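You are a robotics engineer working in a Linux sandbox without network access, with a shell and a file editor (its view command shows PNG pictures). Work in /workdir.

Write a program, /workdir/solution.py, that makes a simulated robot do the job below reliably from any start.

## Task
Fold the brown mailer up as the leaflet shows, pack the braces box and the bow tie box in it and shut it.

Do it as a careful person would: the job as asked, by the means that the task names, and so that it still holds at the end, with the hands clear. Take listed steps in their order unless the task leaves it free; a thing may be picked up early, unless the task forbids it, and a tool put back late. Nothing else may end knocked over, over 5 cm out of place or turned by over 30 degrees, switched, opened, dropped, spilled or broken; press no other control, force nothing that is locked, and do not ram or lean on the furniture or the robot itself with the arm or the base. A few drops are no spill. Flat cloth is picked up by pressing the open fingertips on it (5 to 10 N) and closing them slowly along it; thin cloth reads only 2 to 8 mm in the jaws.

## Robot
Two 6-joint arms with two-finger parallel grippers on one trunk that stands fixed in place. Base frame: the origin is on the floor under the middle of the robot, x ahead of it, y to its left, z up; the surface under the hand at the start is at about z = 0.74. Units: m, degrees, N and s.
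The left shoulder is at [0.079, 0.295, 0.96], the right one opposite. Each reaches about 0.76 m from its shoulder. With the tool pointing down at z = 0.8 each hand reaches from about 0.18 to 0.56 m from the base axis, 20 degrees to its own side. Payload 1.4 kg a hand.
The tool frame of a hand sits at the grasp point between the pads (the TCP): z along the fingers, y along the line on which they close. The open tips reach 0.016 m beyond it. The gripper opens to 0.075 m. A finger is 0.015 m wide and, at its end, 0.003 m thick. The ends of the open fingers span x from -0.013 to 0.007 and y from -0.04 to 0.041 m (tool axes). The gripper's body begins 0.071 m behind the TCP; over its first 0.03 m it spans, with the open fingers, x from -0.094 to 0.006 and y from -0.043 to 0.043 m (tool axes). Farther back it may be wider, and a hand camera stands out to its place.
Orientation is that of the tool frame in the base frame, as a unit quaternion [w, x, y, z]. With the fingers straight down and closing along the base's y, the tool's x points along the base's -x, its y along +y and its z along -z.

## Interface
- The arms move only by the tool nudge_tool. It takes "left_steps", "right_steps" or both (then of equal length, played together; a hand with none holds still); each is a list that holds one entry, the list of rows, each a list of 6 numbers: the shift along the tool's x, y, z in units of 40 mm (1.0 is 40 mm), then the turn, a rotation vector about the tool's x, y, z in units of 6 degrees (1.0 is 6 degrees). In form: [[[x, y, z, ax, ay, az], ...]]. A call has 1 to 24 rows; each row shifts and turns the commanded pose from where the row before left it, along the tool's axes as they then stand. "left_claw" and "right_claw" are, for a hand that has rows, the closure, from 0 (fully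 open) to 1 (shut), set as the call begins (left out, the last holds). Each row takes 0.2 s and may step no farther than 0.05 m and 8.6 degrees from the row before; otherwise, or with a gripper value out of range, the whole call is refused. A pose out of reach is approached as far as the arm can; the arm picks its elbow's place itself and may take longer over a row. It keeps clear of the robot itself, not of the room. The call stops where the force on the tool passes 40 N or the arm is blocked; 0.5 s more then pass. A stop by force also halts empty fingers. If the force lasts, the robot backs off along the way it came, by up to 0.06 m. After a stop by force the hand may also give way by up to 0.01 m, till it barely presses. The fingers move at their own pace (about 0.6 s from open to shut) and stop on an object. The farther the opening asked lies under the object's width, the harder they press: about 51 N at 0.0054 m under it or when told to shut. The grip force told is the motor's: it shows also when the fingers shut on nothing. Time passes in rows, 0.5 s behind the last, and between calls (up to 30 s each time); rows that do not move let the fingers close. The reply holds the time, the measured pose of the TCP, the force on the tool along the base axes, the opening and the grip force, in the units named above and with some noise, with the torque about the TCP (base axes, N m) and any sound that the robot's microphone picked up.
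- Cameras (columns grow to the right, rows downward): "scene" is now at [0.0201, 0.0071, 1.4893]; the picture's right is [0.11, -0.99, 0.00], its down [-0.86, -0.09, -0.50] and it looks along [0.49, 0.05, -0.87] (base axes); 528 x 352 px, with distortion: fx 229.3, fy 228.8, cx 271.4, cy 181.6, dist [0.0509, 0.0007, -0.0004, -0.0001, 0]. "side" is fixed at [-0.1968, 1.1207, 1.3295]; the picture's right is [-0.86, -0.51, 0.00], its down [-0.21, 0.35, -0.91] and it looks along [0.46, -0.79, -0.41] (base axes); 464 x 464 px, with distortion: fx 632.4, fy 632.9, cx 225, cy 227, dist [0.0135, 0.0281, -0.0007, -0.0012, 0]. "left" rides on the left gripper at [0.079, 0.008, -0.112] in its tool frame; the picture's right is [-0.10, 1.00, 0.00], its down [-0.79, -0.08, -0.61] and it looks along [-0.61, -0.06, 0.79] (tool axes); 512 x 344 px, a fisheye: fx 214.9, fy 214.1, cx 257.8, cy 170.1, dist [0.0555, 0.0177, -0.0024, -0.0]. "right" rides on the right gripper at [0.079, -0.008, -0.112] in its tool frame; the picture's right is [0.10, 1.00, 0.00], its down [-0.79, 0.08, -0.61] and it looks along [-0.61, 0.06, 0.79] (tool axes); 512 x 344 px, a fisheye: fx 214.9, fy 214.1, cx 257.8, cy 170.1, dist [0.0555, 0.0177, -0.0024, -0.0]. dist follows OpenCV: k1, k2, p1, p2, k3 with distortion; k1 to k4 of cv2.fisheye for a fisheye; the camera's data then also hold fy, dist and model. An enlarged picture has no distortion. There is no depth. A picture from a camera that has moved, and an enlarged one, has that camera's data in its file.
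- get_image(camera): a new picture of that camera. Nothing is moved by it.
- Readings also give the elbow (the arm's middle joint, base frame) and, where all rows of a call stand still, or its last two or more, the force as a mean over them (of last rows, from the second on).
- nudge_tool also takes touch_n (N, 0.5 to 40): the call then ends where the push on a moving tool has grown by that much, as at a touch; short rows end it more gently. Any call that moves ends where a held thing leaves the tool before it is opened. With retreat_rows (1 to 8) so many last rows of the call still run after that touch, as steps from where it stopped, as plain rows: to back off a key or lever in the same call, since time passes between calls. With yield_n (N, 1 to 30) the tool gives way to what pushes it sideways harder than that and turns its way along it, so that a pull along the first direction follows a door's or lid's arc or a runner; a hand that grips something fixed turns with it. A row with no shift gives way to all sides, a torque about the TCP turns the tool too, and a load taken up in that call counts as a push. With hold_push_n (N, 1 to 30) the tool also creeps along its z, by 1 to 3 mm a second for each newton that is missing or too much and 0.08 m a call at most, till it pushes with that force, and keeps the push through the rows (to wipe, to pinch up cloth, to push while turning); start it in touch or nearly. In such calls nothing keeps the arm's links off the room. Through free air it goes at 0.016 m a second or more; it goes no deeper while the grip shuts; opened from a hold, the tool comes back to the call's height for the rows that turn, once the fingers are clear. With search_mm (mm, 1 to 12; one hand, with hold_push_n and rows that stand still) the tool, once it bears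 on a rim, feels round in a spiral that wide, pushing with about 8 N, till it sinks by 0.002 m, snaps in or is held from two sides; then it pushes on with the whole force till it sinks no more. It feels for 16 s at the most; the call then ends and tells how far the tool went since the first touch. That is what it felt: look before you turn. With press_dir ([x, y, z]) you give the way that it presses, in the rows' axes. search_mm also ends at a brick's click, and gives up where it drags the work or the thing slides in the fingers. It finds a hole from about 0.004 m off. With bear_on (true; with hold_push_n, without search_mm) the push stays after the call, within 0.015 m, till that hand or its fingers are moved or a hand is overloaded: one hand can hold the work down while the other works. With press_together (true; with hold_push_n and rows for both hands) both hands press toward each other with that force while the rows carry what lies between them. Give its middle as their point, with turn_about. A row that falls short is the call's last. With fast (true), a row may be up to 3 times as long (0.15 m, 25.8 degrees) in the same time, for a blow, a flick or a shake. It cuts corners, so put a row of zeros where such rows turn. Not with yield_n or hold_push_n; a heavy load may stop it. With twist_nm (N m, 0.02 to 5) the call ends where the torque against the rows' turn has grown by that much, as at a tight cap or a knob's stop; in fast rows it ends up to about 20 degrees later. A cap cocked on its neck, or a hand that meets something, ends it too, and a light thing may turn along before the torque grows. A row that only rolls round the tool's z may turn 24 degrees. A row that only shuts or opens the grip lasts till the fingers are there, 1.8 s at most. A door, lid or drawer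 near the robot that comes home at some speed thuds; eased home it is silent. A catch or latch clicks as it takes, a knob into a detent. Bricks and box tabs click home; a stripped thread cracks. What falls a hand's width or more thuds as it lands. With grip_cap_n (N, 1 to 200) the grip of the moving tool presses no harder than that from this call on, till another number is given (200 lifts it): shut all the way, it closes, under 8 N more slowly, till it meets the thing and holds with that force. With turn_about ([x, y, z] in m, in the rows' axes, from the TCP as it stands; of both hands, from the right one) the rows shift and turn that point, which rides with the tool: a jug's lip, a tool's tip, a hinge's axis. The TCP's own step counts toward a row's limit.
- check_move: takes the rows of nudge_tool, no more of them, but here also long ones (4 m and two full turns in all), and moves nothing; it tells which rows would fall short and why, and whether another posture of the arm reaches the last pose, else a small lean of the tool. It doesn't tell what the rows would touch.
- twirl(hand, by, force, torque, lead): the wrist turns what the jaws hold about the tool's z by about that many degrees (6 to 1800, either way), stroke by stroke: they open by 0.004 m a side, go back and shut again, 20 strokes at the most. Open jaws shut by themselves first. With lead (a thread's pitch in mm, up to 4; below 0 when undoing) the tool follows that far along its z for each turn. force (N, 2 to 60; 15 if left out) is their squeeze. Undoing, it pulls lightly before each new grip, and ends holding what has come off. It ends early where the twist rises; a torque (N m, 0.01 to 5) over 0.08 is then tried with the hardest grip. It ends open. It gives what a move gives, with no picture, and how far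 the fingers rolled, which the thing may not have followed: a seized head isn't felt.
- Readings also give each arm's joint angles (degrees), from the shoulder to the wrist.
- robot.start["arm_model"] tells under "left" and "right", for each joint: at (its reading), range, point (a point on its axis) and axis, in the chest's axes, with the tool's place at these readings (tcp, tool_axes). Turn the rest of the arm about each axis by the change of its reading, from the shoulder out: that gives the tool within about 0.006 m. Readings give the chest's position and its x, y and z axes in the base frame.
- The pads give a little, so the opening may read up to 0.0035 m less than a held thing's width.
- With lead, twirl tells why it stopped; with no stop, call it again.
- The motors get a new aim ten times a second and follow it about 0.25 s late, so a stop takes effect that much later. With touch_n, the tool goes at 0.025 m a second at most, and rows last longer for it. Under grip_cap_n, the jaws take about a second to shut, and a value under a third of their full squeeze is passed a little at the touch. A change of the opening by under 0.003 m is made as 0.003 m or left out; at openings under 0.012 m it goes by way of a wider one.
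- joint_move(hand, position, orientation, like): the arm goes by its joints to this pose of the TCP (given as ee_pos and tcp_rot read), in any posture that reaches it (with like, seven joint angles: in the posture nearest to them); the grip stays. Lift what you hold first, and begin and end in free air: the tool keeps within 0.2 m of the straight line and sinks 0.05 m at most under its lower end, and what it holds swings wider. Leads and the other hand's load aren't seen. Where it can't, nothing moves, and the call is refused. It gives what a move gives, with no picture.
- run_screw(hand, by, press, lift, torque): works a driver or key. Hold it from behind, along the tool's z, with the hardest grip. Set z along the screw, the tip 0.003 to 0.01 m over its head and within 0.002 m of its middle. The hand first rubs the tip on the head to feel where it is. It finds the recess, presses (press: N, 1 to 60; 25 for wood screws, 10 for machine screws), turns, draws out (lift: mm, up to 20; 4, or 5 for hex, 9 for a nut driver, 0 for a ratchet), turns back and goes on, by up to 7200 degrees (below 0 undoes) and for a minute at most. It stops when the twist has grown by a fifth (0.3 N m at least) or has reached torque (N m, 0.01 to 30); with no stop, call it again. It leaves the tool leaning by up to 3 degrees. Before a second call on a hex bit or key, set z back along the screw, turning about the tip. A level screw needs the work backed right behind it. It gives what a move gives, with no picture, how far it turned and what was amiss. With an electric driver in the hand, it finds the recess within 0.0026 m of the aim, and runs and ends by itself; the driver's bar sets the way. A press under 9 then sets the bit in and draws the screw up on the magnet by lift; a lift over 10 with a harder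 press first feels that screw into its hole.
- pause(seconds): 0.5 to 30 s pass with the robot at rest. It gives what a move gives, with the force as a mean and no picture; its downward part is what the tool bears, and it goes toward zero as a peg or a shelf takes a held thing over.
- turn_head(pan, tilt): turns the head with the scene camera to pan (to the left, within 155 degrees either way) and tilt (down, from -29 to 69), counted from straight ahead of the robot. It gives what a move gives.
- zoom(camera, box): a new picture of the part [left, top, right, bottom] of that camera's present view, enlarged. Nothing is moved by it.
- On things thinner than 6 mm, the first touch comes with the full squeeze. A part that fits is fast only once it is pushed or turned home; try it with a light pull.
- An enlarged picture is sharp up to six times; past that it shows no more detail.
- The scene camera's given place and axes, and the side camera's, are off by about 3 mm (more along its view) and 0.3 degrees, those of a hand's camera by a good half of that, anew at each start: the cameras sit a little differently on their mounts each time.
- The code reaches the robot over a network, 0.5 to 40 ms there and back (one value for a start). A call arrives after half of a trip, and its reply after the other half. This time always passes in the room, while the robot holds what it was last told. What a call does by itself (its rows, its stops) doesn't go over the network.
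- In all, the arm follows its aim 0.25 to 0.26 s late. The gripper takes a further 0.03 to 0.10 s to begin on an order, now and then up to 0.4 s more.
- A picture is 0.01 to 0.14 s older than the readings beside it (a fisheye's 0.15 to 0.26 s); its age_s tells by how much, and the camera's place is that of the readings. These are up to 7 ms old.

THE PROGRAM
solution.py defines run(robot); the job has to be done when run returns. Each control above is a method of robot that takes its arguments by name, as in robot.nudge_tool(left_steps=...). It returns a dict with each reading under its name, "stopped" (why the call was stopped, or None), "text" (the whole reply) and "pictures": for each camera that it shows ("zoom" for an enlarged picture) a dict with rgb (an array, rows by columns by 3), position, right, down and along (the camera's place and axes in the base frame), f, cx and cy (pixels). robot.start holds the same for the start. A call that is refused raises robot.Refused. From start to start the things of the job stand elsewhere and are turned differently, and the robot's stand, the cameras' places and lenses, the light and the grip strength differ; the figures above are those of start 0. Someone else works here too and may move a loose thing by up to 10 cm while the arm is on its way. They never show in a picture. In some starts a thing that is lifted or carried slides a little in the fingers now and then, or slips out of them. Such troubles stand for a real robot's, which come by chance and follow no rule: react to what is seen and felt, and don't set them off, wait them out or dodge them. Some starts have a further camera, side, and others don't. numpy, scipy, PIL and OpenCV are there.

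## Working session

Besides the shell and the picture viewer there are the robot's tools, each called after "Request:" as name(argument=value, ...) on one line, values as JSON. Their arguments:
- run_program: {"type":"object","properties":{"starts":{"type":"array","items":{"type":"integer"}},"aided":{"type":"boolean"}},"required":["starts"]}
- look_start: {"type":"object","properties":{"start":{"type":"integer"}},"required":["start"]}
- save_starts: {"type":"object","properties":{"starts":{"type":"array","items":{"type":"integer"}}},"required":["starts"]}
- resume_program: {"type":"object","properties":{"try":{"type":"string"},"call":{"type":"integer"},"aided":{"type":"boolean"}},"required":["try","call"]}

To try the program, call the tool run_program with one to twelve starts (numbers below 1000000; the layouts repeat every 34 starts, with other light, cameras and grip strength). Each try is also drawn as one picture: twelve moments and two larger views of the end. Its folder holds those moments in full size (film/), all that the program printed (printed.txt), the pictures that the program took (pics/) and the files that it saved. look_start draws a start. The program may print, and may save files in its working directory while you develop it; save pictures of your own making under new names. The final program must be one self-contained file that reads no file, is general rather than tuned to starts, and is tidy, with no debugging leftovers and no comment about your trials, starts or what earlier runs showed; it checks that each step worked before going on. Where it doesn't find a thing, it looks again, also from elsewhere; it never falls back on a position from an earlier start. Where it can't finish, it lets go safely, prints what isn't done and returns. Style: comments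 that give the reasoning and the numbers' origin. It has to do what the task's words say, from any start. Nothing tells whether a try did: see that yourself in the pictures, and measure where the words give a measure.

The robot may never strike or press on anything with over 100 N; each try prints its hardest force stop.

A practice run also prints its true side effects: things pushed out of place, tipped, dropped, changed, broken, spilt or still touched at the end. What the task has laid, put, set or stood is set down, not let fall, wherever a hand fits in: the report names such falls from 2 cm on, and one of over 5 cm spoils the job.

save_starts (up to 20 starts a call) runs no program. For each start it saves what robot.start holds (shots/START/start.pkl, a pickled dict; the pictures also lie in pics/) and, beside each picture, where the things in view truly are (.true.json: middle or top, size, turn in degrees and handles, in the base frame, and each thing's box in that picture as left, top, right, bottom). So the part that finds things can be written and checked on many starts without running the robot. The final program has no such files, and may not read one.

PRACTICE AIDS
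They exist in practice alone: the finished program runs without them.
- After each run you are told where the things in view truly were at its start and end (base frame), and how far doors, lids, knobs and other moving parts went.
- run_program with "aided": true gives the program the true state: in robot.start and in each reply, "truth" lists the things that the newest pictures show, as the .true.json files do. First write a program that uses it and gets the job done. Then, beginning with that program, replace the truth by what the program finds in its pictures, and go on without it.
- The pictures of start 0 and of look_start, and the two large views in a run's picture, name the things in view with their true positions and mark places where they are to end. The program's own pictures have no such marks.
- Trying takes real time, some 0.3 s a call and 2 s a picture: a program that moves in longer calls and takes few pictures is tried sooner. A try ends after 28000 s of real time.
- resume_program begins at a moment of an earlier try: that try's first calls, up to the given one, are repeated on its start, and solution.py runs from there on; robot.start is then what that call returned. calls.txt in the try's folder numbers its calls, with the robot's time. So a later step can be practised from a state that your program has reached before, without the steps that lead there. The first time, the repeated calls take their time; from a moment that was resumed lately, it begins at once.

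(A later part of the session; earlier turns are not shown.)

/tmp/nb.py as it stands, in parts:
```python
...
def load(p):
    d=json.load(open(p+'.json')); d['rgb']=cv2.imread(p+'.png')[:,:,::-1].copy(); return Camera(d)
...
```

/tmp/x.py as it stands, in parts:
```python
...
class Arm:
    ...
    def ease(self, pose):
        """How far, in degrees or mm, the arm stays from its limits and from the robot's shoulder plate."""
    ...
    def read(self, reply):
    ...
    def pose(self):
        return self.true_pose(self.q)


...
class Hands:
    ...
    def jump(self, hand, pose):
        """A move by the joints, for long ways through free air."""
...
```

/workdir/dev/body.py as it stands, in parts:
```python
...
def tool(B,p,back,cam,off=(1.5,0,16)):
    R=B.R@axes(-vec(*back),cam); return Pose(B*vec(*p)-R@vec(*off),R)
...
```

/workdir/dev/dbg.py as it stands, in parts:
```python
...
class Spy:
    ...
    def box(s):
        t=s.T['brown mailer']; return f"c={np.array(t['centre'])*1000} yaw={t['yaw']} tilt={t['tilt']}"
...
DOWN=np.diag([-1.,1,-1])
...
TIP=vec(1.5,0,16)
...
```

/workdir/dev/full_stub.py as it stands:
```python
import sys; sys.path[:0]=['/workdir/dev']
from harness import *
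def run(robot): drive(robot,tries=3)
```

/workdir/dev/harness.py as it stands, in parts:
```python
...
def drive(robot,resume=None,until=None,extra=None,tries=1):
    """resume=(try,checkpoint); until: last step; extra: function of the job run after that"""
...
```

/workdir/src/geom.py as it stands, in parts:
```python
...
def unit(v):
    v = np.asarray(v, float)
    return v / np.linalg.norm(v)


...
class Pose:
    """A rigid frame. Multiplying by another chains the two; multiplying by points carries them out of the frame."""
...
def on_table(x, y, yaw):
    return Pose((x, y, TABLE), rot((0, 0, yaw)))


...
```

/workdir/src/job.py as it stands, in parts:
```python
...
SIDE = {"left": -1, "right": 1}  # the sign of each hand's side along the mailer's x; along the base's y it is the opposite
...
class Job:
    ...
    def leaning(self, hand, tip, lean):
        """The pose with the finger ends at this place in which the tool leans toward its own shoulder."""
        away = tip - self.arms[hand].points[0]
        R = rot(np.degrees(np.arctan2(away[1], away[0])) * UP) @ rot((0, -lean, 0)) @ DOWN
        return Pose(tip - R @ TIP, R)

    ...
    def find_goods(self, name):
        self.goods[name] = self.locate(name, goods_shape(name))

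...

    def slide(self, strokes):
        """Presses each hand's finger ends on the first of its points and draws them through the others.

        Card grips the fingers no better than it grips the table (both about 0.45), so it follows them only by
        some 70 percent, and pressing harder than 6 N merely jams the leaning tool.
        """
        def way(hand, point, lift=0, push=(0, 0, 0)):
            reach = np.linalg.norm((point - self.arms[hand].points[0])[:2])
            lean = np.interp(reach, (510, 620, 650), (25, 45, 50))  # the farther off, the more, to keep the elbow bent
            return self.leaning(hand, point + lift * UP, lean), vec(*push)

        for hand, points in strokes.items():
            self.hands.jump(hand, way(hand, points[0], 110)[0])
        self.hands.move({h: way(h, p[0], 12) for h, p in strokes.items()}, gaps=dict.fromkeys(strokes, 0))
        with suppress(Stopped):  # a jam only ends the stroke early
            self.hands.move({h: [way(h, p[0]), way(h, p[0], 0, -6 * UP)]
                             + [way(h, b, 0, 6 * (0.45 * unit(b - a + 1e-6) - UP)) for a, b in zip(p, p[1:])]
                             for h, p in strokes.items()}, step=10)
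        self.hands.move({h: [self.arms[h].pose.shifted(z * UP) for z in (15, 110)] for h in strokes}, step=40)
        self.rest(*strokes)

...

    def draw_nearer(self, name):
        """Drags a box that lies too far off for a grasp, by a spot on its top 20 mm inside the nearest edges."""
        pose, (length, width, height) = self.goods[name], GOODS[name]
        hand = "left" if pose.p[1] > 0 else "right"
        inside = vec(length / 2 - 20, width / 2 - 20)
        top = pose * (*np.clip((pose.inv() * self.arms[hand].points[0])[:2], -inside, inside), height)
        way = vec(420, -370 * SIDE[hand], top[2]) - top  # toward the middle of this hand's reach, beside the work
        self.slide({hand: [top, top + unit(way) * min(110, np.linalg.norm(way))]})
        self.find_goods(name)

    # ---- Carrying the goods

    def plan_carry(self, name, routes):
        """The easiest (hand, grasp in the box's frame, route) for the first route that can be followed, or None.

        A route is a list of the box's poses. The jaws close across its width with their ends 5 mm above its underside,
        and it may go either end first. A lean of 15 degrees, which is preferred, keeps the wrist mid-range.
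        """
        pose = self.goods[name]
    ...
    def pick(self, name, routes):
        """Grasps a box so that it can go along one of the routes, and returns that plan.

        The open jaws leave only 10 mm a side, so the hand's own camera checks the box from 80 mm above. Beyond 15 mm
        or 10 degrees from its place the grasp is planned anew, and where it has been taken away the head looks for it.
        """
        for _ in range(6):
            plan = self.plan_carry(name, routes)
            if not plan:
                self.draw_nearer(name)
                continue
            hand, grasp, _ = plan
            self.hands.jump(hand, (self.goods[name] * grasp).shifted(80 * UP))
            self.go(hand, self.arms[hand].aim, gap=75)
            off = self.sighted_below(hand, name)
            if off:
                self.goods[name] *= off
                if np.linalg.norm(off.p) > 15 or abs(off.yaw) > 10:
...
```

View /workdir/runs/115_start77/film.png

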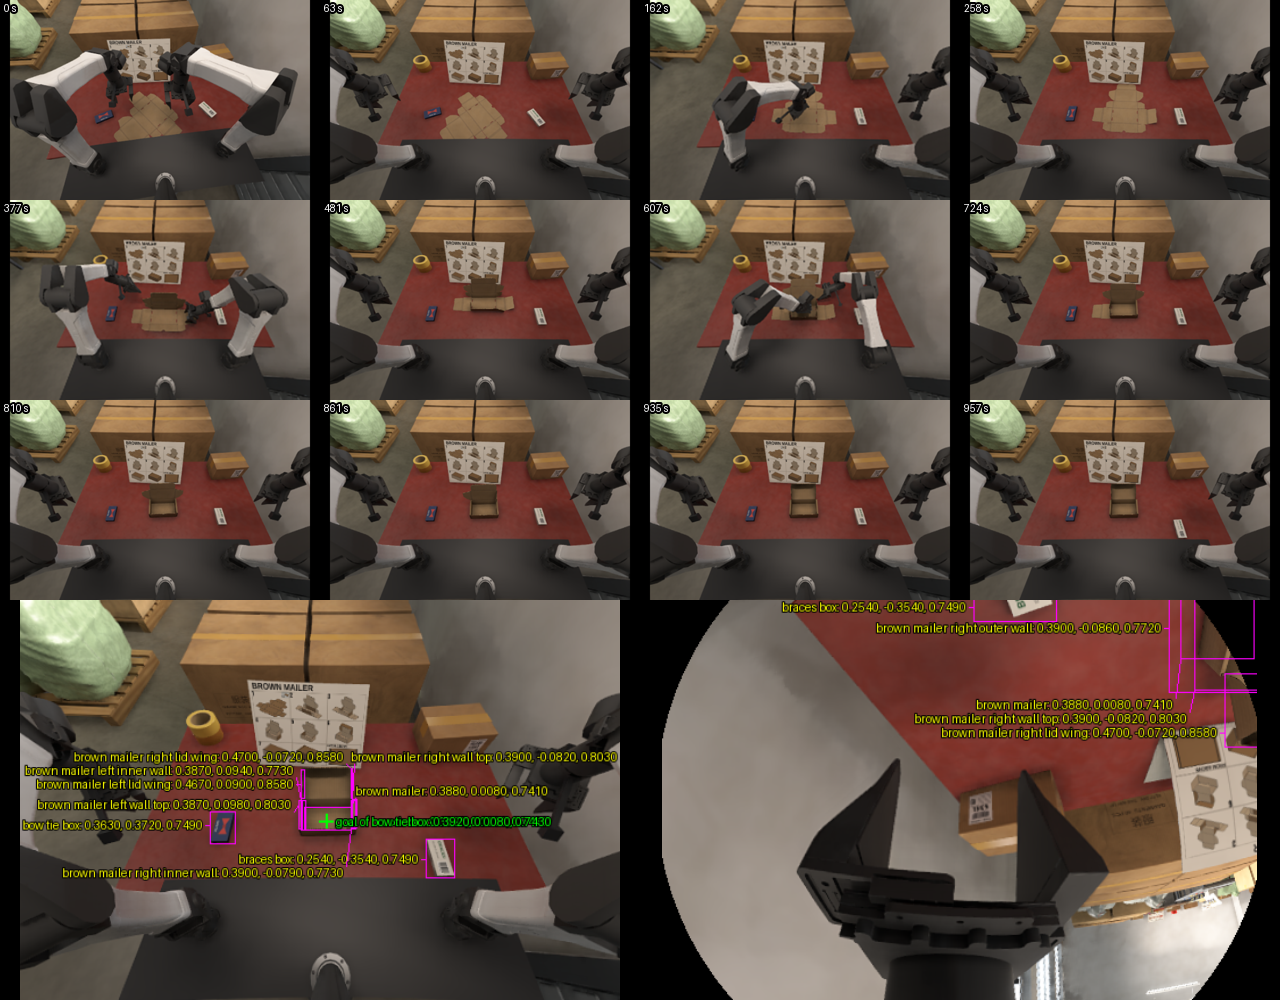

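```bash
cd /workdir && cat src/arm.py && cat dev/harness.py
```

```text
from geom import *
# ---
# ---------------------------------------------------------------- The arms

TIP = vec(1.5, 0, 16)  # the middle of the finger ends in the tool's frame: they reach 16 mm beyond the TCP
JOINTS = [0, 1, 3, 4, 5, 6]  # the third of the seven entries is a dummy
STIFFNESS = vec(300, 350, 300, 14, 14, 9)  # N m per rad: each joint's torque over its lag behind the command
# What an arm's readings leave out: six joint zeros, the camera's mount (shift, turn), the shoulder's mount (shift,
# turn) and the give of four joints per N m of weight. The means are the sag of this make of arm; the spreads add up
# to the errors stated for the tool (2 to 6 degrees) and the cameras (2 mm, 0.15 degrees).
ERROR_MEAN = np.r_[np.zeros(6), 0, 0, 1, 0, -0.1, 0, 0, 0, -2.5, 0, -1.05, 0, 0.03, 0.12, 0.53, 0.85]
ERROR_SPREAD = np.r_[1, 1, 1, 2.5, 2.5, 2.5, 2, 2, 2, .15, .15, .15, 6, 4, 2, .2, .3, .2, .03, .06, .12, .2]


class Arm:
    """One arm's kinematics. q always means joint angles as they are read; poses are true ones unless said otherwise."""

    def __init__(self, name, start):
        model, chest = start["arm_model"][name], 1000 * vec(*start["chest position"])
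        self.name, self.side = name, 1 if name == "left" else -1
        self.zero = np.array(model["at"])[JOINTS]
        self.low, self.high = np.array(model["range"])[JOINTS].T
        self.points = 1000 * np.array(model["point"])[JOINTS] + chest
        self.axes = np.array([unit(model["axis"][j]) for j in JOINTS])
        self.tool = Pose(1000 * np.array(model["tcp"]) + chest, square_up(np.array(model["tool_axes"]).T))
        self.error = ERROR_MEAN.copy()

    def chain(self, q):
        """The tool's pose as the robot would read it, with each joint's axis and a point on it."""
        R, t, A, P = np.eye(3), np.zeros(3), np.zeros((6, 3)), np.zeros((6, 3))
        for j, turn in enumerate(self.axes * (q - self.zero)[:, None]):
            A[j], P[j] = R @ self.axes[j], R @ self.points[j] + t
            R = R @ rot(turn)
            t = P[j] - R @ self.points[j]
        return Pose(t, R) * self.tool, A, P

    def solve(self, pose, q, rounds=40):
        """Inverts chain by damped steps from q. Also gives the miss in mm, with turns counted at a lever of 150 mm."""
        for _ in range(rounds):
            now, A, P = self.chain(q)
            e = np.r_[pose.p - now.p, 150 * np.radians(rotvec(pose.R @ now.R.T))]
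            if e @ e < 1e-3:
                break
            J = np.vstack([np.cross(A, now.p - P).T, 150 * A.T])
            dq = np.degrees(np.linalg.solve(J.T @ J + 10 * np.eye(6), J.T @ e))
            q = np.clip(q + dq * min(1, 25 / np.abs(dq).max()), self.low - 10, self.high + 10)
        return q, np.linalg.norm(e)

    def weight_torque(self, q):
        """What the links' weight puts on joints 2 to 5. Rough masses (kg) do, since the give per N m is fitted."""
        tool, A, P = self.chain(q)
        centres = np.vstack([(P[1:5] + P[2:6]) / 2, tool * (-35, 0, -100)])
        masses = vec(1.4, 1.0, 0.45, 0.4, 0.75)
        return vec(*[A[j] @ np.cross(masses[j - 1:] @ (centres[j - 1:] - P[j]), -9.81e-3 * UP) for j in range(1, 5)])

    def bend(self, torque, error):
        return error[:6] + np.r_[0, error[18:] * torque, 0]

    def mount(self, error):
        return turn_about(self.points[0], error[15:18]).shifted(error[12:15])

    def true_pose(self, q, error=None, torque=None):
        error = self.error if error is None else error
        torque = self.weight_torque(q) if torque is None else torque
        return self.mount(error) * self.chain(q + self.bend(torque, error))[0]

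    def joints_for(self, pose, q):
        """The readings at which the tool truly is at this pose, and the miss."""
        q, miss = self.solve(self.mount(self.error).inv() * pose, q)
        return q - self.bend(self.weight_torque(q), self.error), miss

    def margin(self, q):
        return min((q - self.low).min(), (self.high - q).min())

    def limited(self, q):
        """The same place of the finger ends with the wrist's joints inside their limits: the tool's slant gives way."""
        tip, q = self.chain(q)[0] * TIP, np.clip(q, self.low + 2, self.high - 2)
        for _ in range(3):
            tool, A, P = self.chain(q)
            q[:3] += np.degrees(np.linalg.lstsq(np.cross(A, tool * TIP - P)[:3].T, tip - tool * TIP, rcond=0.01)[0])
        return q

    def first_guess(self, pose):
        """The elbow-up posture of the start, swung round toward the pose."""
        d = pose.p - self.points[0]
        return vec(np.degrees(np.arctan2(d[1], d[0])) * self.axes[0, 2], 35, 85, 60, 90, 0)

    def ease(self, pose):
        """How far, in degrees or mm, the arm stays from its limits and from the robot's shoulder plate."""
        q, miss = self.joints_for(pose, self.first_guess(pose))
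        # Three balls stand for the camera and the wrist; the plate ends at x = 160 and lies between z = 834 and 900.
        x, _, z = (pose * [(84, 0, -118), (-44, 0, -165), (-44, 0, -240)]).T
        plate = np.hypot(np.maximum(x - 160, 0), np.maximum(abs(z - 867) - 33, 0)) - (25, 50, 50)
        # Below 32 degrees of bend the elbow is too near straight to follow a path.
        return min(self.margin(q), q[2] - 32, plate.min()) - 100 * (miss > 1)

    def give(self, q, force):
        """By how much the command must lead the soft joints for the finger ends to push with this force."""
        tool, A, P = self.chain(q)
        return np.degrees(np.cross(A, tool * TIP - P) @ force / 1000 / STIFFNESS)

    def read(self, reply):
        w, x, y, z = reply[self.name + "_tcp_rot"]
        reading = Pose(1000 * vec(*reply[self.name + "_ee_pos"]), Rotation.from_quat([x, y, z, w]).as_matrix())
        self.reading = reading
        # The joint angles come in tenths of a degree; the pose is finer.
        self.q = self.solve(reading, np.array(reply[self.name + "_joint angles"])[JOINTS])[0]
        self.force = vec(*reply[self.name + "_ft_force"])
        self.gap = 1000 * reply[self.name + "_finger_gap"]

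    @property
    def pose(self):
        return self.true_pose(self.q)


class Stopped(Exception):
    """A move or a step could not be carried through."""


class Hands:
    """Moves the arms along paths given in true poses.

    The force readings carry up to 15 N of friction, far more than folding takes. So forces are not regulated but
    set, by leading the command. Each arm keeps its aim (the true pose wanted), its push and the command that gives both.
    """

    def __init__(self, robot):
        self.robot, self.clicks = robot, 0
        self.arms = {h: Arm(h, robot.start) for h in HANDS}
        for arm in self.arms.values():
            arm.read(robot.start)
            self.forget_aim(arm)

    def forget_aim(self, arm):
        arm.command, arm.aim, arm.aim_q, arm.push = arm.reading, arm.pose, arm.q, np.zeros(3)

    def call(self, name, **arguments):
        """Calls the robot, takes its readings and counts the clicks heard."""
        try:
            reply = getattr(self.robot, name)(**arguments)
        except self.robot.Refused as refusal:
            raise Stopped(f"{name} was refused: {refusal}") from None
        self.clicks += len(re.findall(r"\bclick\b", "".join(re.findall("heard:.*", reply["text"]))))
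        if "left_ee_pos" in reply:
            for arm in self.arms.values():
                arm.read(reply)
        return reply

    def jump(self, hand, pose):
        """A move by the joints, for long ways through free air."""
        arm = self.arms[hand]
        q = arm.limited(arm.joints_for(pose, arm.first_guess(pose))[0])
        command = arm.chain(q)[0]
        x, y, z, w = Rotation.from_matrix(command.R).as_quat()
        reply = self.call("joint_move", hand=hand, position=(command.p / 1000).tolist(), orientation=[w, x, y, z],
                          like=np.insert(q, 2, 0).tolist())
        if reply["stopped"]:
            for arm in self.arms.values():
                self.forget_aim(arm)
            raise Stopped(reply["stopped"])
        arm.command, arm.aim, arm.aim_q, arm.push = command, pose, q, np.zeros(3)

    def rows(self, paths, step, turn):
        """For each hand the steps through its waypoints, as (command, pose, joint angles, push, waypoint's number).

        The finger ends go in straight lines. A row changes the push by 3 N at most, which keeps the lead's share of it small.
        """
        rows = {h: [] for h in paths}
        last = {h: (self.arms[h].aim, self.arms[h].push) for h in paths}
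        q = {h: self.arms[h].aim_q for h in paths}
        for i, goals in enumerate(zip(*paths.values())):
            goal = dict(zip(paths, goals))
            n = max(max(np.linalg.norm(goal[h][0].p - last[h][0].p) / step,
                        np.linalg.norm(rotvec(last[h][0].R.T @ goal[h][0].R)) / turn,
                        np.linalg.norm(goal[h][1] - last[h][1]) / 3, 1) for h in paths)
            n = int(np.ceil(n - 1e-6))
            for h in paths:
                arm, shift = self.arms[h], Pose(TIP)
                for t in np.arange(1, n + 1) / n:
                    pose = (last[h][0] * shift).towards(goal[h][0] * shift, t) * shift.inv()
                    push = (1 - t) * last[h][1] + t * np.asarray(goal[h][1], float)
                    q[h], miss = arm.joints_for(pose, q[h])
                    if miss > 1 or arm.margin(q[h]) < -9:  # a slant that is off by more would spoil the work
                        raise Stopped(f"the {h} hand cannot reach there")
                    rows[h].append((arm.chain(arm.limited(q[h]) + arm.give(q[h], push))[0], pose, q[h], push, i))
            last = goal
        return rows

    def move(self, paths, step=25, turn=7, gaps=None, carrying=False, restarts=4, **options):
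        """Follows, for each hand, a list of poses or of (pose, force); the hands pass their n-th entries together.

        step and turn are the most per row (the robot allows 50 mm and 8.6 degrees), gaps the openings of the jaws.
        """
        paths = {h: [w if isinstance(w, tuple) else (w, np.zeros(3)) for w in (p if isinstance(p, list) else [p])]
                 for h, p in paths.items()}
        rows = self.rows(paths, step, turn)
        numbers = [row[-1] for row in next(iter(rows.values()))]
        for first in range(0, len(numbers), 24):  # a call takes 24 rows, in units of 40 mm and 6 degrees
            arguments = dict(options)
            for h in paths:
                arm, steps = self.arms[h], []
                for command, arm.aim, arm.aim_q, arm.push, _ in rows[h][first:first + 24]:
                    d = arm.command.inv() * command
                    steps.append(np.r_[d.p / 40, rotvec(d.R) / 6].tolist())
                    arm.command = command
                arguments[h + "_steps"] = [steps]
                if gaps and h in gaps:
                    arguments[h + "_claw"] = float(np.clip(1 - gaps[h] / 75, 0, 1))
            reply = self.call("nudge_tool", **arguments)
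            stop = reply["stopped"]
            if not stop:
                continue
            # A stop drops the commands of both hands to where they are, so one that is down holding the work must
            # press anew, a fifth more gently if its own force was the cause.
            holder = {h: (arm.aim, arm.push * (0.8 if f"({h} hand): the force" in stop else 1))
                      for h, arm in self.arms.items() if h not in paths and arm.aim * TIP @ UP < TABLE + 200}
            for arm in self.arms.values():
                self.forget_aim(arm)
            if holder and restarts:
                self.move(holder, step, restarts=0)
            # Card that springs off the fingers counts as a lost load; that and a stop for the holder's sake do no harm.
            harmless = "held thing left" in stop or any(f"({h} hand)" in stop for h in holder)
            row = re.search(r"row (\d+)", stop)
            if carrying or "touch_n" in options and not harmless:
                break
            if not (harmless and row):
                raise Stopped(stop)
            if not restarts:
                break
            done = numbers[min(first + int(row[1]), len(numbers)) - 1]
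            return self.move({h: p[done:] for h, p in paths.items()}, step, turn, gaps, False, restarts - 1, **options)
        return reply
import sys,os,pickle,re,builtins; sys.path[:0]=['/workdir/src','/workdir/dev']
import dbg
from dbg import log,Spy,start_no
from pack import *
def drive(robot,resume=None,until=None,extra=None,tries=1):
    """resume=(try,checkpoint); until: last step; extra: function of the job run after that"""
    r=Spy(robot); builtins.log=log; builtins.R=r
    import pack; pack.TRIES=tries
    if resume:
        n,j=pickle.load(open(f'/workdir/runs/{resume[0]}/ck_{resume[1]}.pkl','rb')); r.n=n; j.hands.robot=r; j.__class__=Packer
        if not hasattr(j,'locked'): j.locked=set()
        if 'dry' in os.getcwd(): robot.load(j)
    else: j=Packer(r)
    builtins.J=j
    if 'dry' in os.getcwd():
        import drypatch; drypatch.patch(Job)
    if resume: j.track()
    def steps():
        skip=resume and (resume[2] if len(resume)>2 else resume[1])
        for name,*s in plan(j):
            if not skip: yield name,*s
            if name==skip: skip=None
            if name==until: break
        if extra: yield 'extra',extra,j
    for name,f,*a in steps():
        try: f(*a)
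        except (Stopped,robot.Refused) as e:
            log('STOPPED',name,e,where_from(e))
            if 'dry' in os.getcwd(): print('STOPPED',name,e,where_from(e))
            return
        for ss,_ in getattr(j,'series',[]):
            for s_ in ss: s_.cam=None
        j.hands.robot=None; w=j.wide; j.wide=slim(w); vw=j.view; j.view=None; pickle.dump((r.n,j),open(f'ck_{name}.pkl','wb')); j.hands.robot=r; j.wide=w; j.view=vw
        log('==',name,'call',r.n,'t',round(r.last.get('time',0)))
def A(*ks): return ' '.join(f"{k}={R.a(k):.1f}" for k in ks if any(dbg.AB.get(n)==k for n in R.T))
def handsnap(hand,name,P,rad):
    if 'dry' in os.getcwd(): return
    s=J.hand_view(hand); c=s.cam; P=J.box*vec(*P); u,v=c.project(P)[0]; r=rad*c.f[0]/np.linalg.norm(P-c.pose.p); H,W=c.rgb.shape[:2]
    p=R.zoom(camera=hand,box=[float(max(0,u-1.5*r)),float(max(0,v-r)),float(min(W,u+1.5*r)),float(min(H,v+r))])['pictures']['zoom']; cv2.imwrite(name+'.png',p['rgb'][:,:,::-1])
def T(*ks):
    t=R.T.get('brown mailer')
    return (f"[{t['centre'][0]*1000:.0f},{t['centre'][1]*1000:.0f},{t['centre'][2]*1000-741:.0f} y{t['yaw']:.0f} t{t['tilt']}] " if t else '')+' '.join(f"{k}={R.a(k):.0f}" for k in ks if any(dbg.AB.get(n)==k for n in R.T))
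def snap(name,cam='side',P=(0,0,50),rad=170):
    if cam=='side' and 'side' not in R.start['pictures']: cam='scene'
    if 'dry' not in os.getcwd(): R.snap(cam,None if cam in HANDS else J.box*vec(*P),rad,name)
builtins.T=T; builtins.A=A; builtins.snap=snap
def cheat(j,off=(7.5,-3)):
    if 'dry' in os.getcwd(): return
    R.get_image(camera='scene'); t=R.T['brown mailer']; j.box=on_table(t['centre'][0]*1000+off[0],t['centre'][1]*1000+off[1],t['yaw'])
builtins.handsnap=handsnap
def DUMP(j,cam,angles={}):
    t=R.T.get('brown mailer')
    ab={n.replace('front wall','front').replace('back wall','back').replace('lid wing','wing').replace('tuck flap','tuck'):(n,k) for n,k in dbg.AB.items()}
    log('  track',np.r_[j.box.p[:2],j.box.yaw],T(),' '.join(f"{ab[c][1]}={a:.0f}"+(f"/{R.T[ab[c][0]]['now']:.0f}" if ab[c][0] in R.T else '') for c,a in angles.items()))
    if not t: return
    pickle.dump(dict(rgb=cam.rgb,f=cam.f,centre=cam.centre,pose=cam.pose,box=j.box,folds=dict(j.folds),true=t,seen=list(R.seen),
        angles={n.replace('front wall','front').replace('back wall','back').replace('lid wing','wing').replace('tuck flap','tuck'):R.T[n]['now'] for n in R.T if n in dbg.AB},
        goods={n:R.T.get(n) for n in GOODS}),open(f'd_{R.n:03d}.pkl','wb'))
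builtins.DUMP=DUMP

def slim(c):
    import copy; c=copy.copy(c); c.green_red=c.blue_red=c.table=c.looks_like=None; return c
import traceback
builtins.where_from=lambda e:[f'{x.name}:{x.lineno}' for x in traceback.extract_tb(e.__traceback__)][1:-1]
NAMES='survey calibrate park1 park2 place recal cock start_front start_back back front ear_left_front ear_right_front sq_front ear_left_back ear_right_back sq_back side_right side_left wing_right wing_left tuck pack1 pack2 close'.split()
def plan(j):
    for n,(_,*s) in zip(NAMES,j.steps()): yield n,*s
```

```bash
cd /workdir && cat > dev/map1.py <<'E'
import sys,pickle; sys.path[:0]=['/workdir/src','/workdir/dev']
from harness import *
import builtins; builtins.log=lambda *a:None
n,j=pickle.load(open('/workdir/runs/115_start77/ck_tuck.pkl','rb'))
name='braces box'; height=CARD
def routes(j,name):
    side, over = 230 * np.sign((j.box.inv() * j.goods[name].p)[0]), RIM + 18
    stops = [(side, -15, 16), (side, -15, over), (0, -15, over), (0, 3, over), (0, 3, height + 10), (0, 3, height + 1)]
    return [[j.box * Pose(stop, rot((4, 0, 0))) for stop in stops]]
print(GOODS, j.near, j.far)
import time
for x in (200,220,240,260,280,300,330):
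    row=''
    for y in (-560,-480,-400,-320,-240):
        for yaw in (0,30,60,90,120,150):
            j.goods[name]=on_table(x,y,yaw)
            row+='#' if j.plan_carry(name,routes(j,name)) else '.'
        row+='  '
    print(x,row,flush=True)
E
time python3 dev/map1.py
```

```text
{'braces box': (120, 52, 18), 'bow tie box': (110, 55, 18)} 196.0 631.2
200 ......  ......  ......  ......  ..#...  
220 ......  ......  ...#..  ...#..  ..###.  
240 ..#.#.  ..#.#.  ..###.  ..###.  ..###.  
260 .##.##  .##.##  .#####  .#####  .#####  
280 ###.##  ###.##  ######  ######  ######  
300 ###.##  ###.##  ######  ######  ######  
330 ###.##  ###.##  ######  ######  ######  
real	1m26.673s
user	1m23.596s
sys	0m0.086s
```

```bash
cd /workdir && cat > dev/map2.py <<'E'
import sys,pickle; sys.path[:0]=['/workdir/src','/workdir/dev']
from harness import *
import builtins; builtins.log=lambda *a:None
n,j=pickle.load(open('/workdir/runs/115_start77/ck_tuck.pkl','rb'))
arm=j.arms['right']
print(arm.low,arm.high)
for x in (210,230,250,280):
    for y in (-560,-450,-350,-250,-170):
        tip=vec(x,y,TABLE+18); goal=vec(420,-370,TABLE+18); end=tip+unit(goal-tip)*110
        res=[]
        for yaw in range(-180,180,30):
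            for lean in (-15,0,12,25):
                R=rot(yaw*UP)@rot((0,-lean,0))@DOWN
                e=min(arm.ease(Pose(p+z*UP-R@TIP,R)) for p in (tip,end) for z in (0,110))
                res.append((round(e),yaw,lean))
        res.sort(reverse=True); print(x,y,res[:6],flush=True)
E
time python3 dev/map2.py
```

```text
[-148.  -88.    2.  -88.    2. -118.] [173. 118. 175.  88. 178. 118.]
210 -560 [(29, -120, 25), (17, -90, 12), (15, -90, 25), (14, -120, 12), (13, -90, 0), (9, -150, 12)]
210 -450 [(17, -90, 12), (15, -90, 25), (15, -120, 25), (14, -120, 12), (13, -90, 0), (4, 90, -15)]
210 -350 [(14, -90, 12), (14, -120, 12), (13, -90, 0), (12, 90, 0), (12, -90, 25), (10, 90, 12)]
210 -250 [(14, 90, 12), (13, 90, 0), (13, -90, 12), (12, 90, 25), (12, -90, 0), (4, 90, -15)]
210 -170 [(17, 90, 12), (15, 90, 25), (13, 90, 0), (11, 120, 12), (4, 90, -15), (4, 60, -15)]
230 -560 [(33, -90, 12), (31, -90, 25), (30, -90, 0), (30, -120, 12), (29, -120, 25), (16, -90, -15)]
230 -450 [(30, -90, 0), (29, -90, 12), (23, 60, -15), (23, -90, -15), (22, -120, 12), (20, -90, 25)]
230 -350 [(23, 60, -15), (23, -90, -15), (22, -60, -15), (22, -90, 0), (18, 90, -15), (18, -90, 12)]
230 -250 [(23, 90, 0), (23, 90, -15), (23, 60, -15), (23, -60, -15), (18, 90, 12), (17, -90, 0)]
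230 -170 [(30, 90, 0), (26, 90, 12), (23, 90, -15), (23, 60, -15), (23, -60, -15), (19, 90, 25)]
250 -560 [(40, -90, 25), (40, -90, 12), (34, -120, 12), (31, -90, 0), (28, -120, 0), (27, -120, 25)]
250 -450 [(33, -90, 0), (32, -90, 12), (29, 60, -15), (28, -120, 0), (26, -90, -15), (24, 60, 0)]
250 -350 [(29, -90, -15), (27, 60, -15), (26, -90, 0), (24, 60, 0), (24, -60, 0), (22, 90, -15)]
250 -250 [(31, 90, -15), (27, 90, 0), (26, 60, -15), (25, -60, -15), (24, 60, 0), (24, -60, 0)]
250 -170 [(35, 90, 0), (30, 90, 12), (29, -60, -15), (27, 90, -15), (24, 60, 0), (24, -60, 0)]
280 -560 [(45, -90, 25), (41, -60, 12), (39, -90, 12), (32, -120, 12), (31, -120, 0), (29, -60, 25)]
280 -450 [(37, -60, 12), (36, -90, 12), (32, 60, 0), (32, -90, 0), (31, -60, 0), (31, -90, 25)]
280 -350 [(32, 60, 0), (32, -90, 0), (30, -60, 0), (29, 90, -15), (29, 60, 12), (29, -90, 12)]
280 -250 [(33, 60, 0), (33, -60, 0), (31, 90, 0), (31, 90, -15), (29, -60, 12), (29, -90, -15)]
280 -170 [(36, 90, 12), (35, 90, 0), (35, 60, 12), (34, 60, 0), (34, -60, 0), (30, -60, 12)]
real	0m13.701s
user	0m10.374s
sys	0m0.142s
```

```bash
cd /workdir && cp -r src src_bak13 && python3 - <<'E'
p='src/job.py'; s=open(p).read()
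old=s[s.index('    def slide(self, strokes):'):s.index('        for hand, points in strokes.items():\n            self.hands.jump(hand, way(hand, points[0], 110)[0])')]
new='''    def slide(self, strokes, R=None):
        """Presses each hand's finger ends on the first of its points and draws them through the others.

        Card grips the fingers no better than it grips the table (both about 0.45), so it follows them only by some
        70 percent, and pressing harder than 6 N merely jams the tool. This leans toward its shoulder unless R is given.
        """
        def way(hand, point, lift=0, push=(0, 0, 0)):
            tip, reach = point + lift * UP, np.linalg.norm((point - self.arms[hand].points[0])[:2])
            lean = np.interp(reach, (510, 620, 650), (25, 45, 50))  # the farther off, the more, to keep the elbow bent
            return self.leaning(hand, tip, lean) if R is None else Pose(tip - R @ TIP, R), vec(*push)

'''
s=s.replace(old,new)
old=s[s.index('    def draw_nearer(self, name):'):s.index('    # ---- Carrying the goods')]
new='''    def drag(self, name):
        """Drags a box that cannot be grasped toward the middle of a hand's reach, by a spot 20 mm inside its edges."""
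        pose, (length, width, height) = self.goods[name], GOODS[name]
        hand = "left" if pose.p[1] > 0 else "right"
        goal, inside = vec(420, -370 * SIDE[hand], TABLE + height), vec(length / 2 - 20, width / 2 - 20)
        top = pose * (*np.clip((pose.inv() * goal)[:2], -inside, inside), height)
        path = np.array([top, top + unit(goal - top + 1e-6) * min(110, np.linalg.norm(goal - top))])
        # Near the robot a leaning tool's camera would meet the plate, so there it stands upright with the camera aside.
        self.slide({hand: path}, rot(-90 * SIDE[hand] * UP) @ DOWN if top[0] < 350 else None)
        self.find_goods(name)

'''
s=s.replace(old,new).replace('self.draw_nearer(name)','self.drag(name)')
open(p,'w').write(s)
E
grep -rn draw_nearer src dev/*.py | head; cat > solution.py <<'E'
import sys; sys.path[:0]=['/workdir/dev']
from harness import *
def run(robot): drive(robot,resume=('115_start77','tuck'),tries=3)
E
grep -l "down False" runs/*/log.txt | tail -20
```

```text
runs/094_start23/log.txt
runs/094_start25/log.txtgrep: src/__pycache__/job.cpython-313.pyc: binary file matches
```

Request:
resume_program(try="115_start77", call=629, aided=true)

```text
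start 77: the program ran to its end; ended at 1063 s after 82 calls; force stops 3, the hardest at 40 N; side effects: none; picture: runs/116_start77/film.png
truly, at the start (base frame, m): brown mailer middle [0.349, 0.031, 0.741], turned 38.0 degrees; braces box middle [0.332, -0.346, 0.749], turned -149.0 degrees; brown mailer inside top [0.347, 0.034, 0.743], turned 38.0 degrees; bow tie box middle [0.368, 0.365, 0.749], turned -71.0 degrees; brown mailer right back ear middle [0.386, 0.17, 0.741], turned to 0.0 degrees (shut 90.0, open 0.0); brown mailer right lid wing middle [0.324, 0.232, 0.741], turned to 0.0 degrees (shut 90.0, open 0.0); brown mailer back wall middle [0.295, 0.1, 0.741], turned to -0.0 degrees (shut 90.0, open 0.0); brown mailer lid middle [0.242, 0.167, 0.741], turned to -0.0 degrees (shut 90.0, open 0.0); brown mailer right outer wall middle [0.447, 0.108, 0.741], turned to -0.0 degrees (shut 90.0, open 0.0); brown mailer right wall top middle [0.473, 0.129, 0.741], turned to 0.0 degrees (shut 90.0, open 0.0); brown mailer right inner wall middle [0.499, 0.149, 0.741], turned to 0.0 degrees (shut 90.0, open 0.0); brown mailer left wall top middle [0.225, -0.066, 0.741], turned to 0.0 degrees (shut 90.0, open 0.0); brown mailer left front ear middle [0.312, -0.107, 0.741], turned to -0.0 degrees (shut 90.0, open 0.0); brown mailer left outer wall middle [0.252, -0.045, 0.741], turned to -0.0 degrees (shut 90.0, open 0.0); brown mailer left inner wall middle [0.199, -0.087, 0.741], turned to 0.0 degrees (shut 90.0, open 0.0); brown mailer tuck flap middle [0.192, 0.231, 0.741], turned to -0.0 degrees (shut 90.0, open 0.0)
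truly, at the end (base frame, m): brown mailer middle [0.377, 0.004, 0.741], turned -91.0 degrees; braces box middle [0.376, 0.005, 0.752], turned -91.0 degrees; brown mailer inside top [0.381, 0.004, 0.743], turned -91.0 degrees; bow tie box middle [0.377, 0.009, 0.77], turned 89.0 degrees; brown mailer left wall top middle [0.378, 0.095, 0.803], turned to 89.2 degrees (shut 90.0, open 0.0); brown mailer right wall top middle [0.375, -0.086, 0.803], turned to 87.1 degrees (shut 90.0, open 0.0); brown mailer left front ear middle [0.346, 0.095, 0.771], turned to 89.5 degrees (shut 90.0, open 0.0); brown mailer left outer wall middle [0.378, 0.098, 0.772], turned to 89.5 degrees (shut 90.0, open 0.0); brown mailer right front ear middle [0.343, -0.085, 0.771], turned to 89.5 degrees (shut 90.0, open 0.0); brown mailer right outer wall middle [0.375, -0.089, 0.772], turned to 89.6 degrees (shut 90.0, open 0.0); brown mailer left inner wall middle [0.378, 0.091, 0.773], turned to 90.1 degrees (shut 90.0, open 0.0); brown mailer left lid wing middle [0.379, 0.086, 0.778], turned to 92.0 degrees (shut 90.0, open 0.0); brown mailer right inner wall middle [0.375, -0.082, 0.773], turned to 92.2 degrees (shut 90.0, open 0.0); brown mailer right lid wing middle [0.376, -0.077, 0.778], turned to 92.4 degrees (shut 90.0, open 0.0); brown mailer left back ear middle [0.409, 0.094, 0.77], turned to 89.5 degrees (shut 90.0, open 0.0); brown mailer right back ear middle [0.406, -0.086, 0.77], turned to 89.5 degrees (shut 90.0, open 0.0)
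truly, parts that move: brown mailer right back ear turns from 90 (shut) to 0 (open) degrees: 0 at the start, -49.3 to 141.7 on the way, 89.5 at the end; brown mailer right lid wing turns from 90 (shut) to 0 (open) degrees: 0 at the start, -1.2 to 157.2 on the way, 92.4 at the end; brown mailer back wall turns from 90 (shut) to 0 (open) degrees: -0 at the start, -0.2 to 153.4 on the way, 91.2 at the end; brown mailer lid turns from 90 (shut) to 0 (open) degrees: -0 at the start, -73.8 to 91.2 on the way, 91.2 at the end; brown mailer right outer wall turns from 90 (shut) to 0 (open) degrees: -0 at the start, -0.2 to 90.4 on the way, 89.6 at the end; brown mailer right wall top turns from 90 (shut) to 0 (open) degrees: 0 at the start, 0 to 98.9 on the way, 87.1 at the end; brown mailer right inner wall turns from 90 (shut) to 0 (open) degrees: 0 at the start, -2.1 to 112.8 on the way, 92.2 at the end; brown mailer left wall top turns from 90 (shut) to 0 (open) degrees: 0 at the start, 0 to 99.3 on the way, 89.2 at the end
```

```bash
cd /workdir && D=$(ls runs | tail -1) && echo $D && cut -c1-170 runs/$D/log.txt | head -40
```

```text
116_start77
  track [386.9   6.3 -89.5] [388,8,0 y-89 t0]  
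  share braces box 0.0
  locate braces box 0.93 [ 340. -376.  740.]
  near by braces box 0.77 [-0.7  3.   0. ] 0
  gap 0.0
  locate braces box 0.74 [ 256. -352.  740.]
  locate braces box 0.92 [ 280. -356.  740.]
  near by braces box 0.78 [-2.2  1.8  0. ] 0
  gap 51.8
  in hand braces box [[0], [-16]]
  down True right 51.8 [-0.1  0.8 10.2] [388,8,0 y-89 t0]  [0.386, 0.008, 0.754] 4
  track [387.    6.2 -89.5] [389,8,0 y-89 t0]  
  share braces box 0.31
== pack1 call 665 t 988
  share bow tie box 0.0
  locate bow tie box 0.71 [364. 368. 740.]
  near by bow tie box 0.6 [-3.9 -1.5  0. ] -1
  gap 53.8
  in hand bow tie box [[4], [-8]]
  down True left 53.8 [ 1.   0.7 28.3] [389,8,0 y-89 t0]  [0.388, 0.012, 0.772] 3
  track [388.3   6.2 -89.5] [389,8,0 y-89 t0]  
  share bow tie box 0.29
== pack2 call 682 t 1015
  lit 97.8
  hold [ 88.9 -23.   59.7] [-0.4 -1.4 20.8]
  over [389,8,0 y-89 t0] B=89 lid=49 tuck=84 rw=92 lw=92 F=90 [2.3 3.5 2.5]
   51 [387,7,0 y-90 t0] B=89 lid=50 tuck=88 rw=92 lw=92 F=90 [-0.8 -1.6  2.2] 58 [4.8 3.2 0.8]
   51 [387,7,0 y-90 t0] B=91 lid=49 tuck=114 rw=92 lw=92 F=90 [-1.2  0.6  3.7] 44 [3.3 3.1 1.1]
   57 [387,7,0 y-90 t0] B=91 lid=57 tuck=114 rw=92 lw=92 F=90 [1.5 0.8 3.7] 44 [3.5 3.3 2.6]
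   64 [387,7,0 y-90 t0] B=91 lid=67 tuck=114 rw=92 lw=92 F=90 [-1.   0.   4.8] 44 [3.5 3.4 5.8]
   71 [387,7,0 y-90 t0] B=91 lid=75 tuck=113 rw=92 lw=92 F=90 [-2.  -0.6  3.6] 44 [2.6 3.3 6.2]
   76 [387,7,0 y-90 t0] B=91 lid=75 tuck=105 rw=92 lw=92 F=90 [-5.7 -4.3  4.2] 49 [-2.5  1.2  2.5]
   80 [387,7,0 y-90 t0] B=90 lid=75 tuck=101 rw=92 lw=92 F=90 [-3.3 -4.3  3.3] 56 [-8.9 -3.6  0.3]
   84 [387,7,0 y-90 t0] B=91 lid=74 tuck=102 rw=92 lw=92 F=90 [ 2.6 -0.5  1.3] 70 [-15.3  -5.3  -0.8]
   ~~ 700 nudge_tool [-6. -2.  0.] -1.0 achieve:147/close_lid:77
  tucked [377,5,0 y-91 t0] B=91 lid=73 tuck=102 rw=92 lw=92 F=89
  track [378.1   2.9 -90.1] [377,5,0 y-91 t0]  
  hold [  3.  -38.7  56.4] [-0.2  1.1 16.6]
  pressed home [377,4,0 y-91 t0] B=91 lid=91 tuck=88 rw=92 lw=92 F=89
  end [377,4,0 y-91 t0] B=91 lid=91 tuck=88 rw=92 lw=92 F=89
```

```bash
cd /workdir && grep -h -B3 -A4 "down False" runs/094_start2[35]/log.txt | cut -c1-150; grep -c "held thing" runs/1*/log.txt | grep -v ":0" | head -20; sed -n 1,60p dev/dbg.py; sed -n 12,28p runs/115_start77/log.txt | cut -c1-200;  sed -n 62,92p runs/115_start77/calls.txt | tr '\n' ';'
```

```text
  locate braces box 0.92 [ 424. -372.  740.]
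  near by braces box 0.72 [-2.6 -2.2  0. ] 0
  gap 51.6
  down False right 15.9 [320.   24.8  22.1] [388,8,0 y-90 t0]  [0.417, -0.344, 0.749] 0
  track [385.4   1.  -91.1] [388,8,0 y-90 t0]  
  share braces box 0.0
  locate braces box 0.94 [ 412. -344.  740.]
  near by braces box 0.72 [-1.9 -2.2  0. ] -1
--
  near by bow tie box 0.61 [ 2.6 -1.7  0. ] 179
   >> 578 stopped in row 5 (left hand): the force on the tool changed by as much []
  gap 56.9
  down False left 0.0 [-2.2  0.2 92.3] [375,16,0 y-90 t0]  [0.37, 0.429, 0.749] 0
  track [384.8  10.2 -90.4] [375,16,0 y-90 t0]  
  share bow tie box 0.0
  locate bow tie box 0.76 [384. 420. 740.]
  near by bow tie box 0.63 [-1.8 -1.9  0. ] 1
runs/108_start46/log.txt:1
runs/109_start58/log.txt:1
runs/110_start62/log.txt:1
runs/115_start78/log.txt:1
runs/115_start79/log.txt:2
import sys,os,json,pickle,re; sys.path.insert(0,'/workdir/src')
from see import *
np.set_printoptions(precision=1,suppress=True,linewidth=200)
LOG=open('log.txt','w')
def log(*a): print(*a,file=LOG,flush=True)
AB={'front wall':'F','back wall':'B','lid':'lid','tuck flap':'tuck'}
for s_,c_ in (('left','l'),('right','r')):
    for n_,a_ in (('front ear','fe'),('back ear','be'),('outer wall','o'),('wall top','t'),('inner wall','i'),('lid wing','w')): AB[s_+' '+n_]=c_+a_
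class Spy:
    """wraps the robot: keeps truth, logs odd replies"""
    watch=True
    def __init__(s,r):
        s.r=r; s.start={**pickle.load(open(f'/workdir/shots/{start_no()%34}/start.pkl','rb')),**r.start} if 'arm_model' not in r.start else r.start; s.Refused=r.Refused; s.n=0; s.T={}; s.seen=[]; s.note(r.start); s.cams={}; s.last=r.start
    def note(s,r):
        if 'truth' in r:
            s.seen=[t['name'].replace('brown mailer ','') for t in r['truth']]
            s.T.update(zip(s.seen,r['truth']))
    def __getattr__(s,name):
        def f(**k):
            b=s.T.get('brown mailer'); s.n+=1; r=getattr(s.r,name)(**k); s.note(r); c=s.T.get('brown mailer')
            if b and c and s.watch:
                d=1000*(np.array(c['centre'])-b['centre'])
                if np.linalg.norm(d)>4 or abs(wrap(c['yaw']-b['yaw']))>2:
                    import inspect; log('   ~~',s.n,name,d.round(),c['yaw']-b['yaw'],'/'.join(f'{f.function}:{f.lineno}' for f in inspect.stack()[::-1] if f.filename.endswith(('job.py','fold.py','pack.py')) and f.function!='go'))
            if name in('nudge_tool','joint_move','pause'):
                s.last=r
                ex=[l for l in r['text'].split('\n') if l.strip() and not l.startswith(('time','left_','right_','chest','head','left joints','right joints','stops so far'))]
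                if 'held thing' in (r['stopped'] or '') and len(ex)<2: return r
                if ex or r['stopped']: log('   >>',s.n,(r['stopped'] or '')[:70],[e[:90] for e in ex if not e.startswith('stopped')])
            return r
        return f
    def A(s,*ks):
        d={AB[n]:s.T[n]['now'] for n in s.seen if n in AB}
        return ' '.join(f"{k}={d[k]:.0f}" if k in d else k+'=?' for k in (ks or sorted(d)))
    def a(s,k):
        return [s.T[n]['now'] for n in s.T if AB.get(n)==k][0]
    def box(s):
        t=s.T['brown mailer']; return f"c={np.array(t['centre'])*1000} yaw={t['yaw']} tilt={t['tilt']}"
    def snap(s,cam,P=None,rad=150,name=None):
        if cam not in s.cams or P is None or cam in HANDS: p=s.get_image(camera=cam)['pictures'][cam]; s.cams[cam]=Camera(p)
        if P is not None:
            c=s.cams[cam]; u,v=c.project(P)[0]; r=rad*c.f[0]/np.linalg.norm(P-c.pose.p); H,W=c.rgb.shape[:2]; w=r*W/H
            p=s.zoom(camera=cam,box=[float(max(0,u-w)),float(max(0,v-r)),float(min(W,u+w)),float(min(H,v+r))])['pictures']['zoom']
        if name: cv2.imwrite(name+'.png',p['rgb'][:,:,::-1])
        return p
def start_no(): return int(re.search(r'start(\d+)',os.getcwd()).group(1))
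DOWN=np.diag([-1.,1,-1])
def rest(h): return Pose((300,420*(1 if h=='left' else -1),1000),DOWN)
def views(arm,B,n=8):
    C=[]
    for dx,dy in ((-60,60),(40,60),(-60,-40),(40,-40),(0,0)):
        for yaw in range(-160,161,40):
            for tilt in ((0,0),(0,35),(35,0),(-35,0),(0,-25)):
                R=rot((0,0,yaw))@DOWN@rot((*tilt,0)); P=Pose(B.p+(dx,dy*arm.side,110),R)
                c=P*(79,0,-112); al=R@(-0.61,0,0.79)
                if al[2]>-0.55 or np.linalg.norm(c+al*(TABLE-c[2])/al[2]-B*(0,30,0))>120 or (P*(-44,0,-190))[0]<240: continue
                q,miss=arm.joints_for(P,arm.first_guess(P))
                if miss<1 and arm.margin(q)>8: C.append((q,P))
    Q=np.array([c[0] for c in C])*(2,2,2,1,1,.5); I=[int(np.argmin(np.linalg.norm(Q-Q.mean(0),axis=1)))]
    while len(I)<n: I.append(int(np.argmax(np.linalg.norm(Q[:,None]-Q[I],axis=2).min(1))))
== calibrate call 62 t 48
  locate braces box 0.92 [ 328. -348.  740.]
  near by braces box 0.82 [5.5 4.5 0. ] 0
  gap 51.5
  in hand braces box [[6], [-8]]
  locate braces box 0.92 [ 328. -348.  740.]
  near by braces box 0.79 [4.2 4.4 0. ] 0
  gap 51.8
  in hand braces box [[6], [-8]]
  locate braces box 0.94 [ 336. -380.  740.]
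== park1 call 92 t 79
  locate bow tie box 0.68 [364. 360. 740.]
  near by bow tie box 0.68 [2.2 2.7 0. ] 0
  gap 53.8
  in hand bow tie box [[2], [-8]]
  locate bow tie box 0.71 [360. 368. 740.]
== park2 call 108 t 97
62 48.5 s joint_move;63 48.5 s get_image;64 50.0 s joint_move;65 50.8 s nudge_tool;66 51.8 s pause;67 51.8 s get_image;68 53.0 s nudge_tool;69 54.6 s nudge_tool;70 56.9 s nudge_tool;71 57.9 s pause;72 57.9 s get_image;73 59.8 s nudge_tool;74 60.9 s nudge_tool;75 62.3 s nudge_tool;76 63.3 s joint_move;77 63.3 s get_image;78 64.8 s joint_move;79 65.6 s nudge_tool;80 66.6 s pause;81 66.6 s get_image;82 67.8 s nudge_tool;83 69.4 s nudge_tool;84 71.7 s nudge_tool;85 72.7 s pause;86 72.7 s get_image;87 74.3 s nudge_tool;88 75.4 s nudge_tool;89 76.7 s nudge_tool;90 78.0 s nudge_tool;91 79.0 s joint_move;92 79.0 s get_image;
```

```bash
cd /workdir && python3 - <<'E'
p='src/job.py'; s=open(p).read()
s=s.replace('''        for _ in range(6):
            plan = self.plan_carry(name, routes)''','''        for _ in range(8):
            plan = self.plan_carry(name, routes)''')
open(p,'w').write(s)
E
cp dev/full_stub.py solution.py
```

```text
(no output)
```

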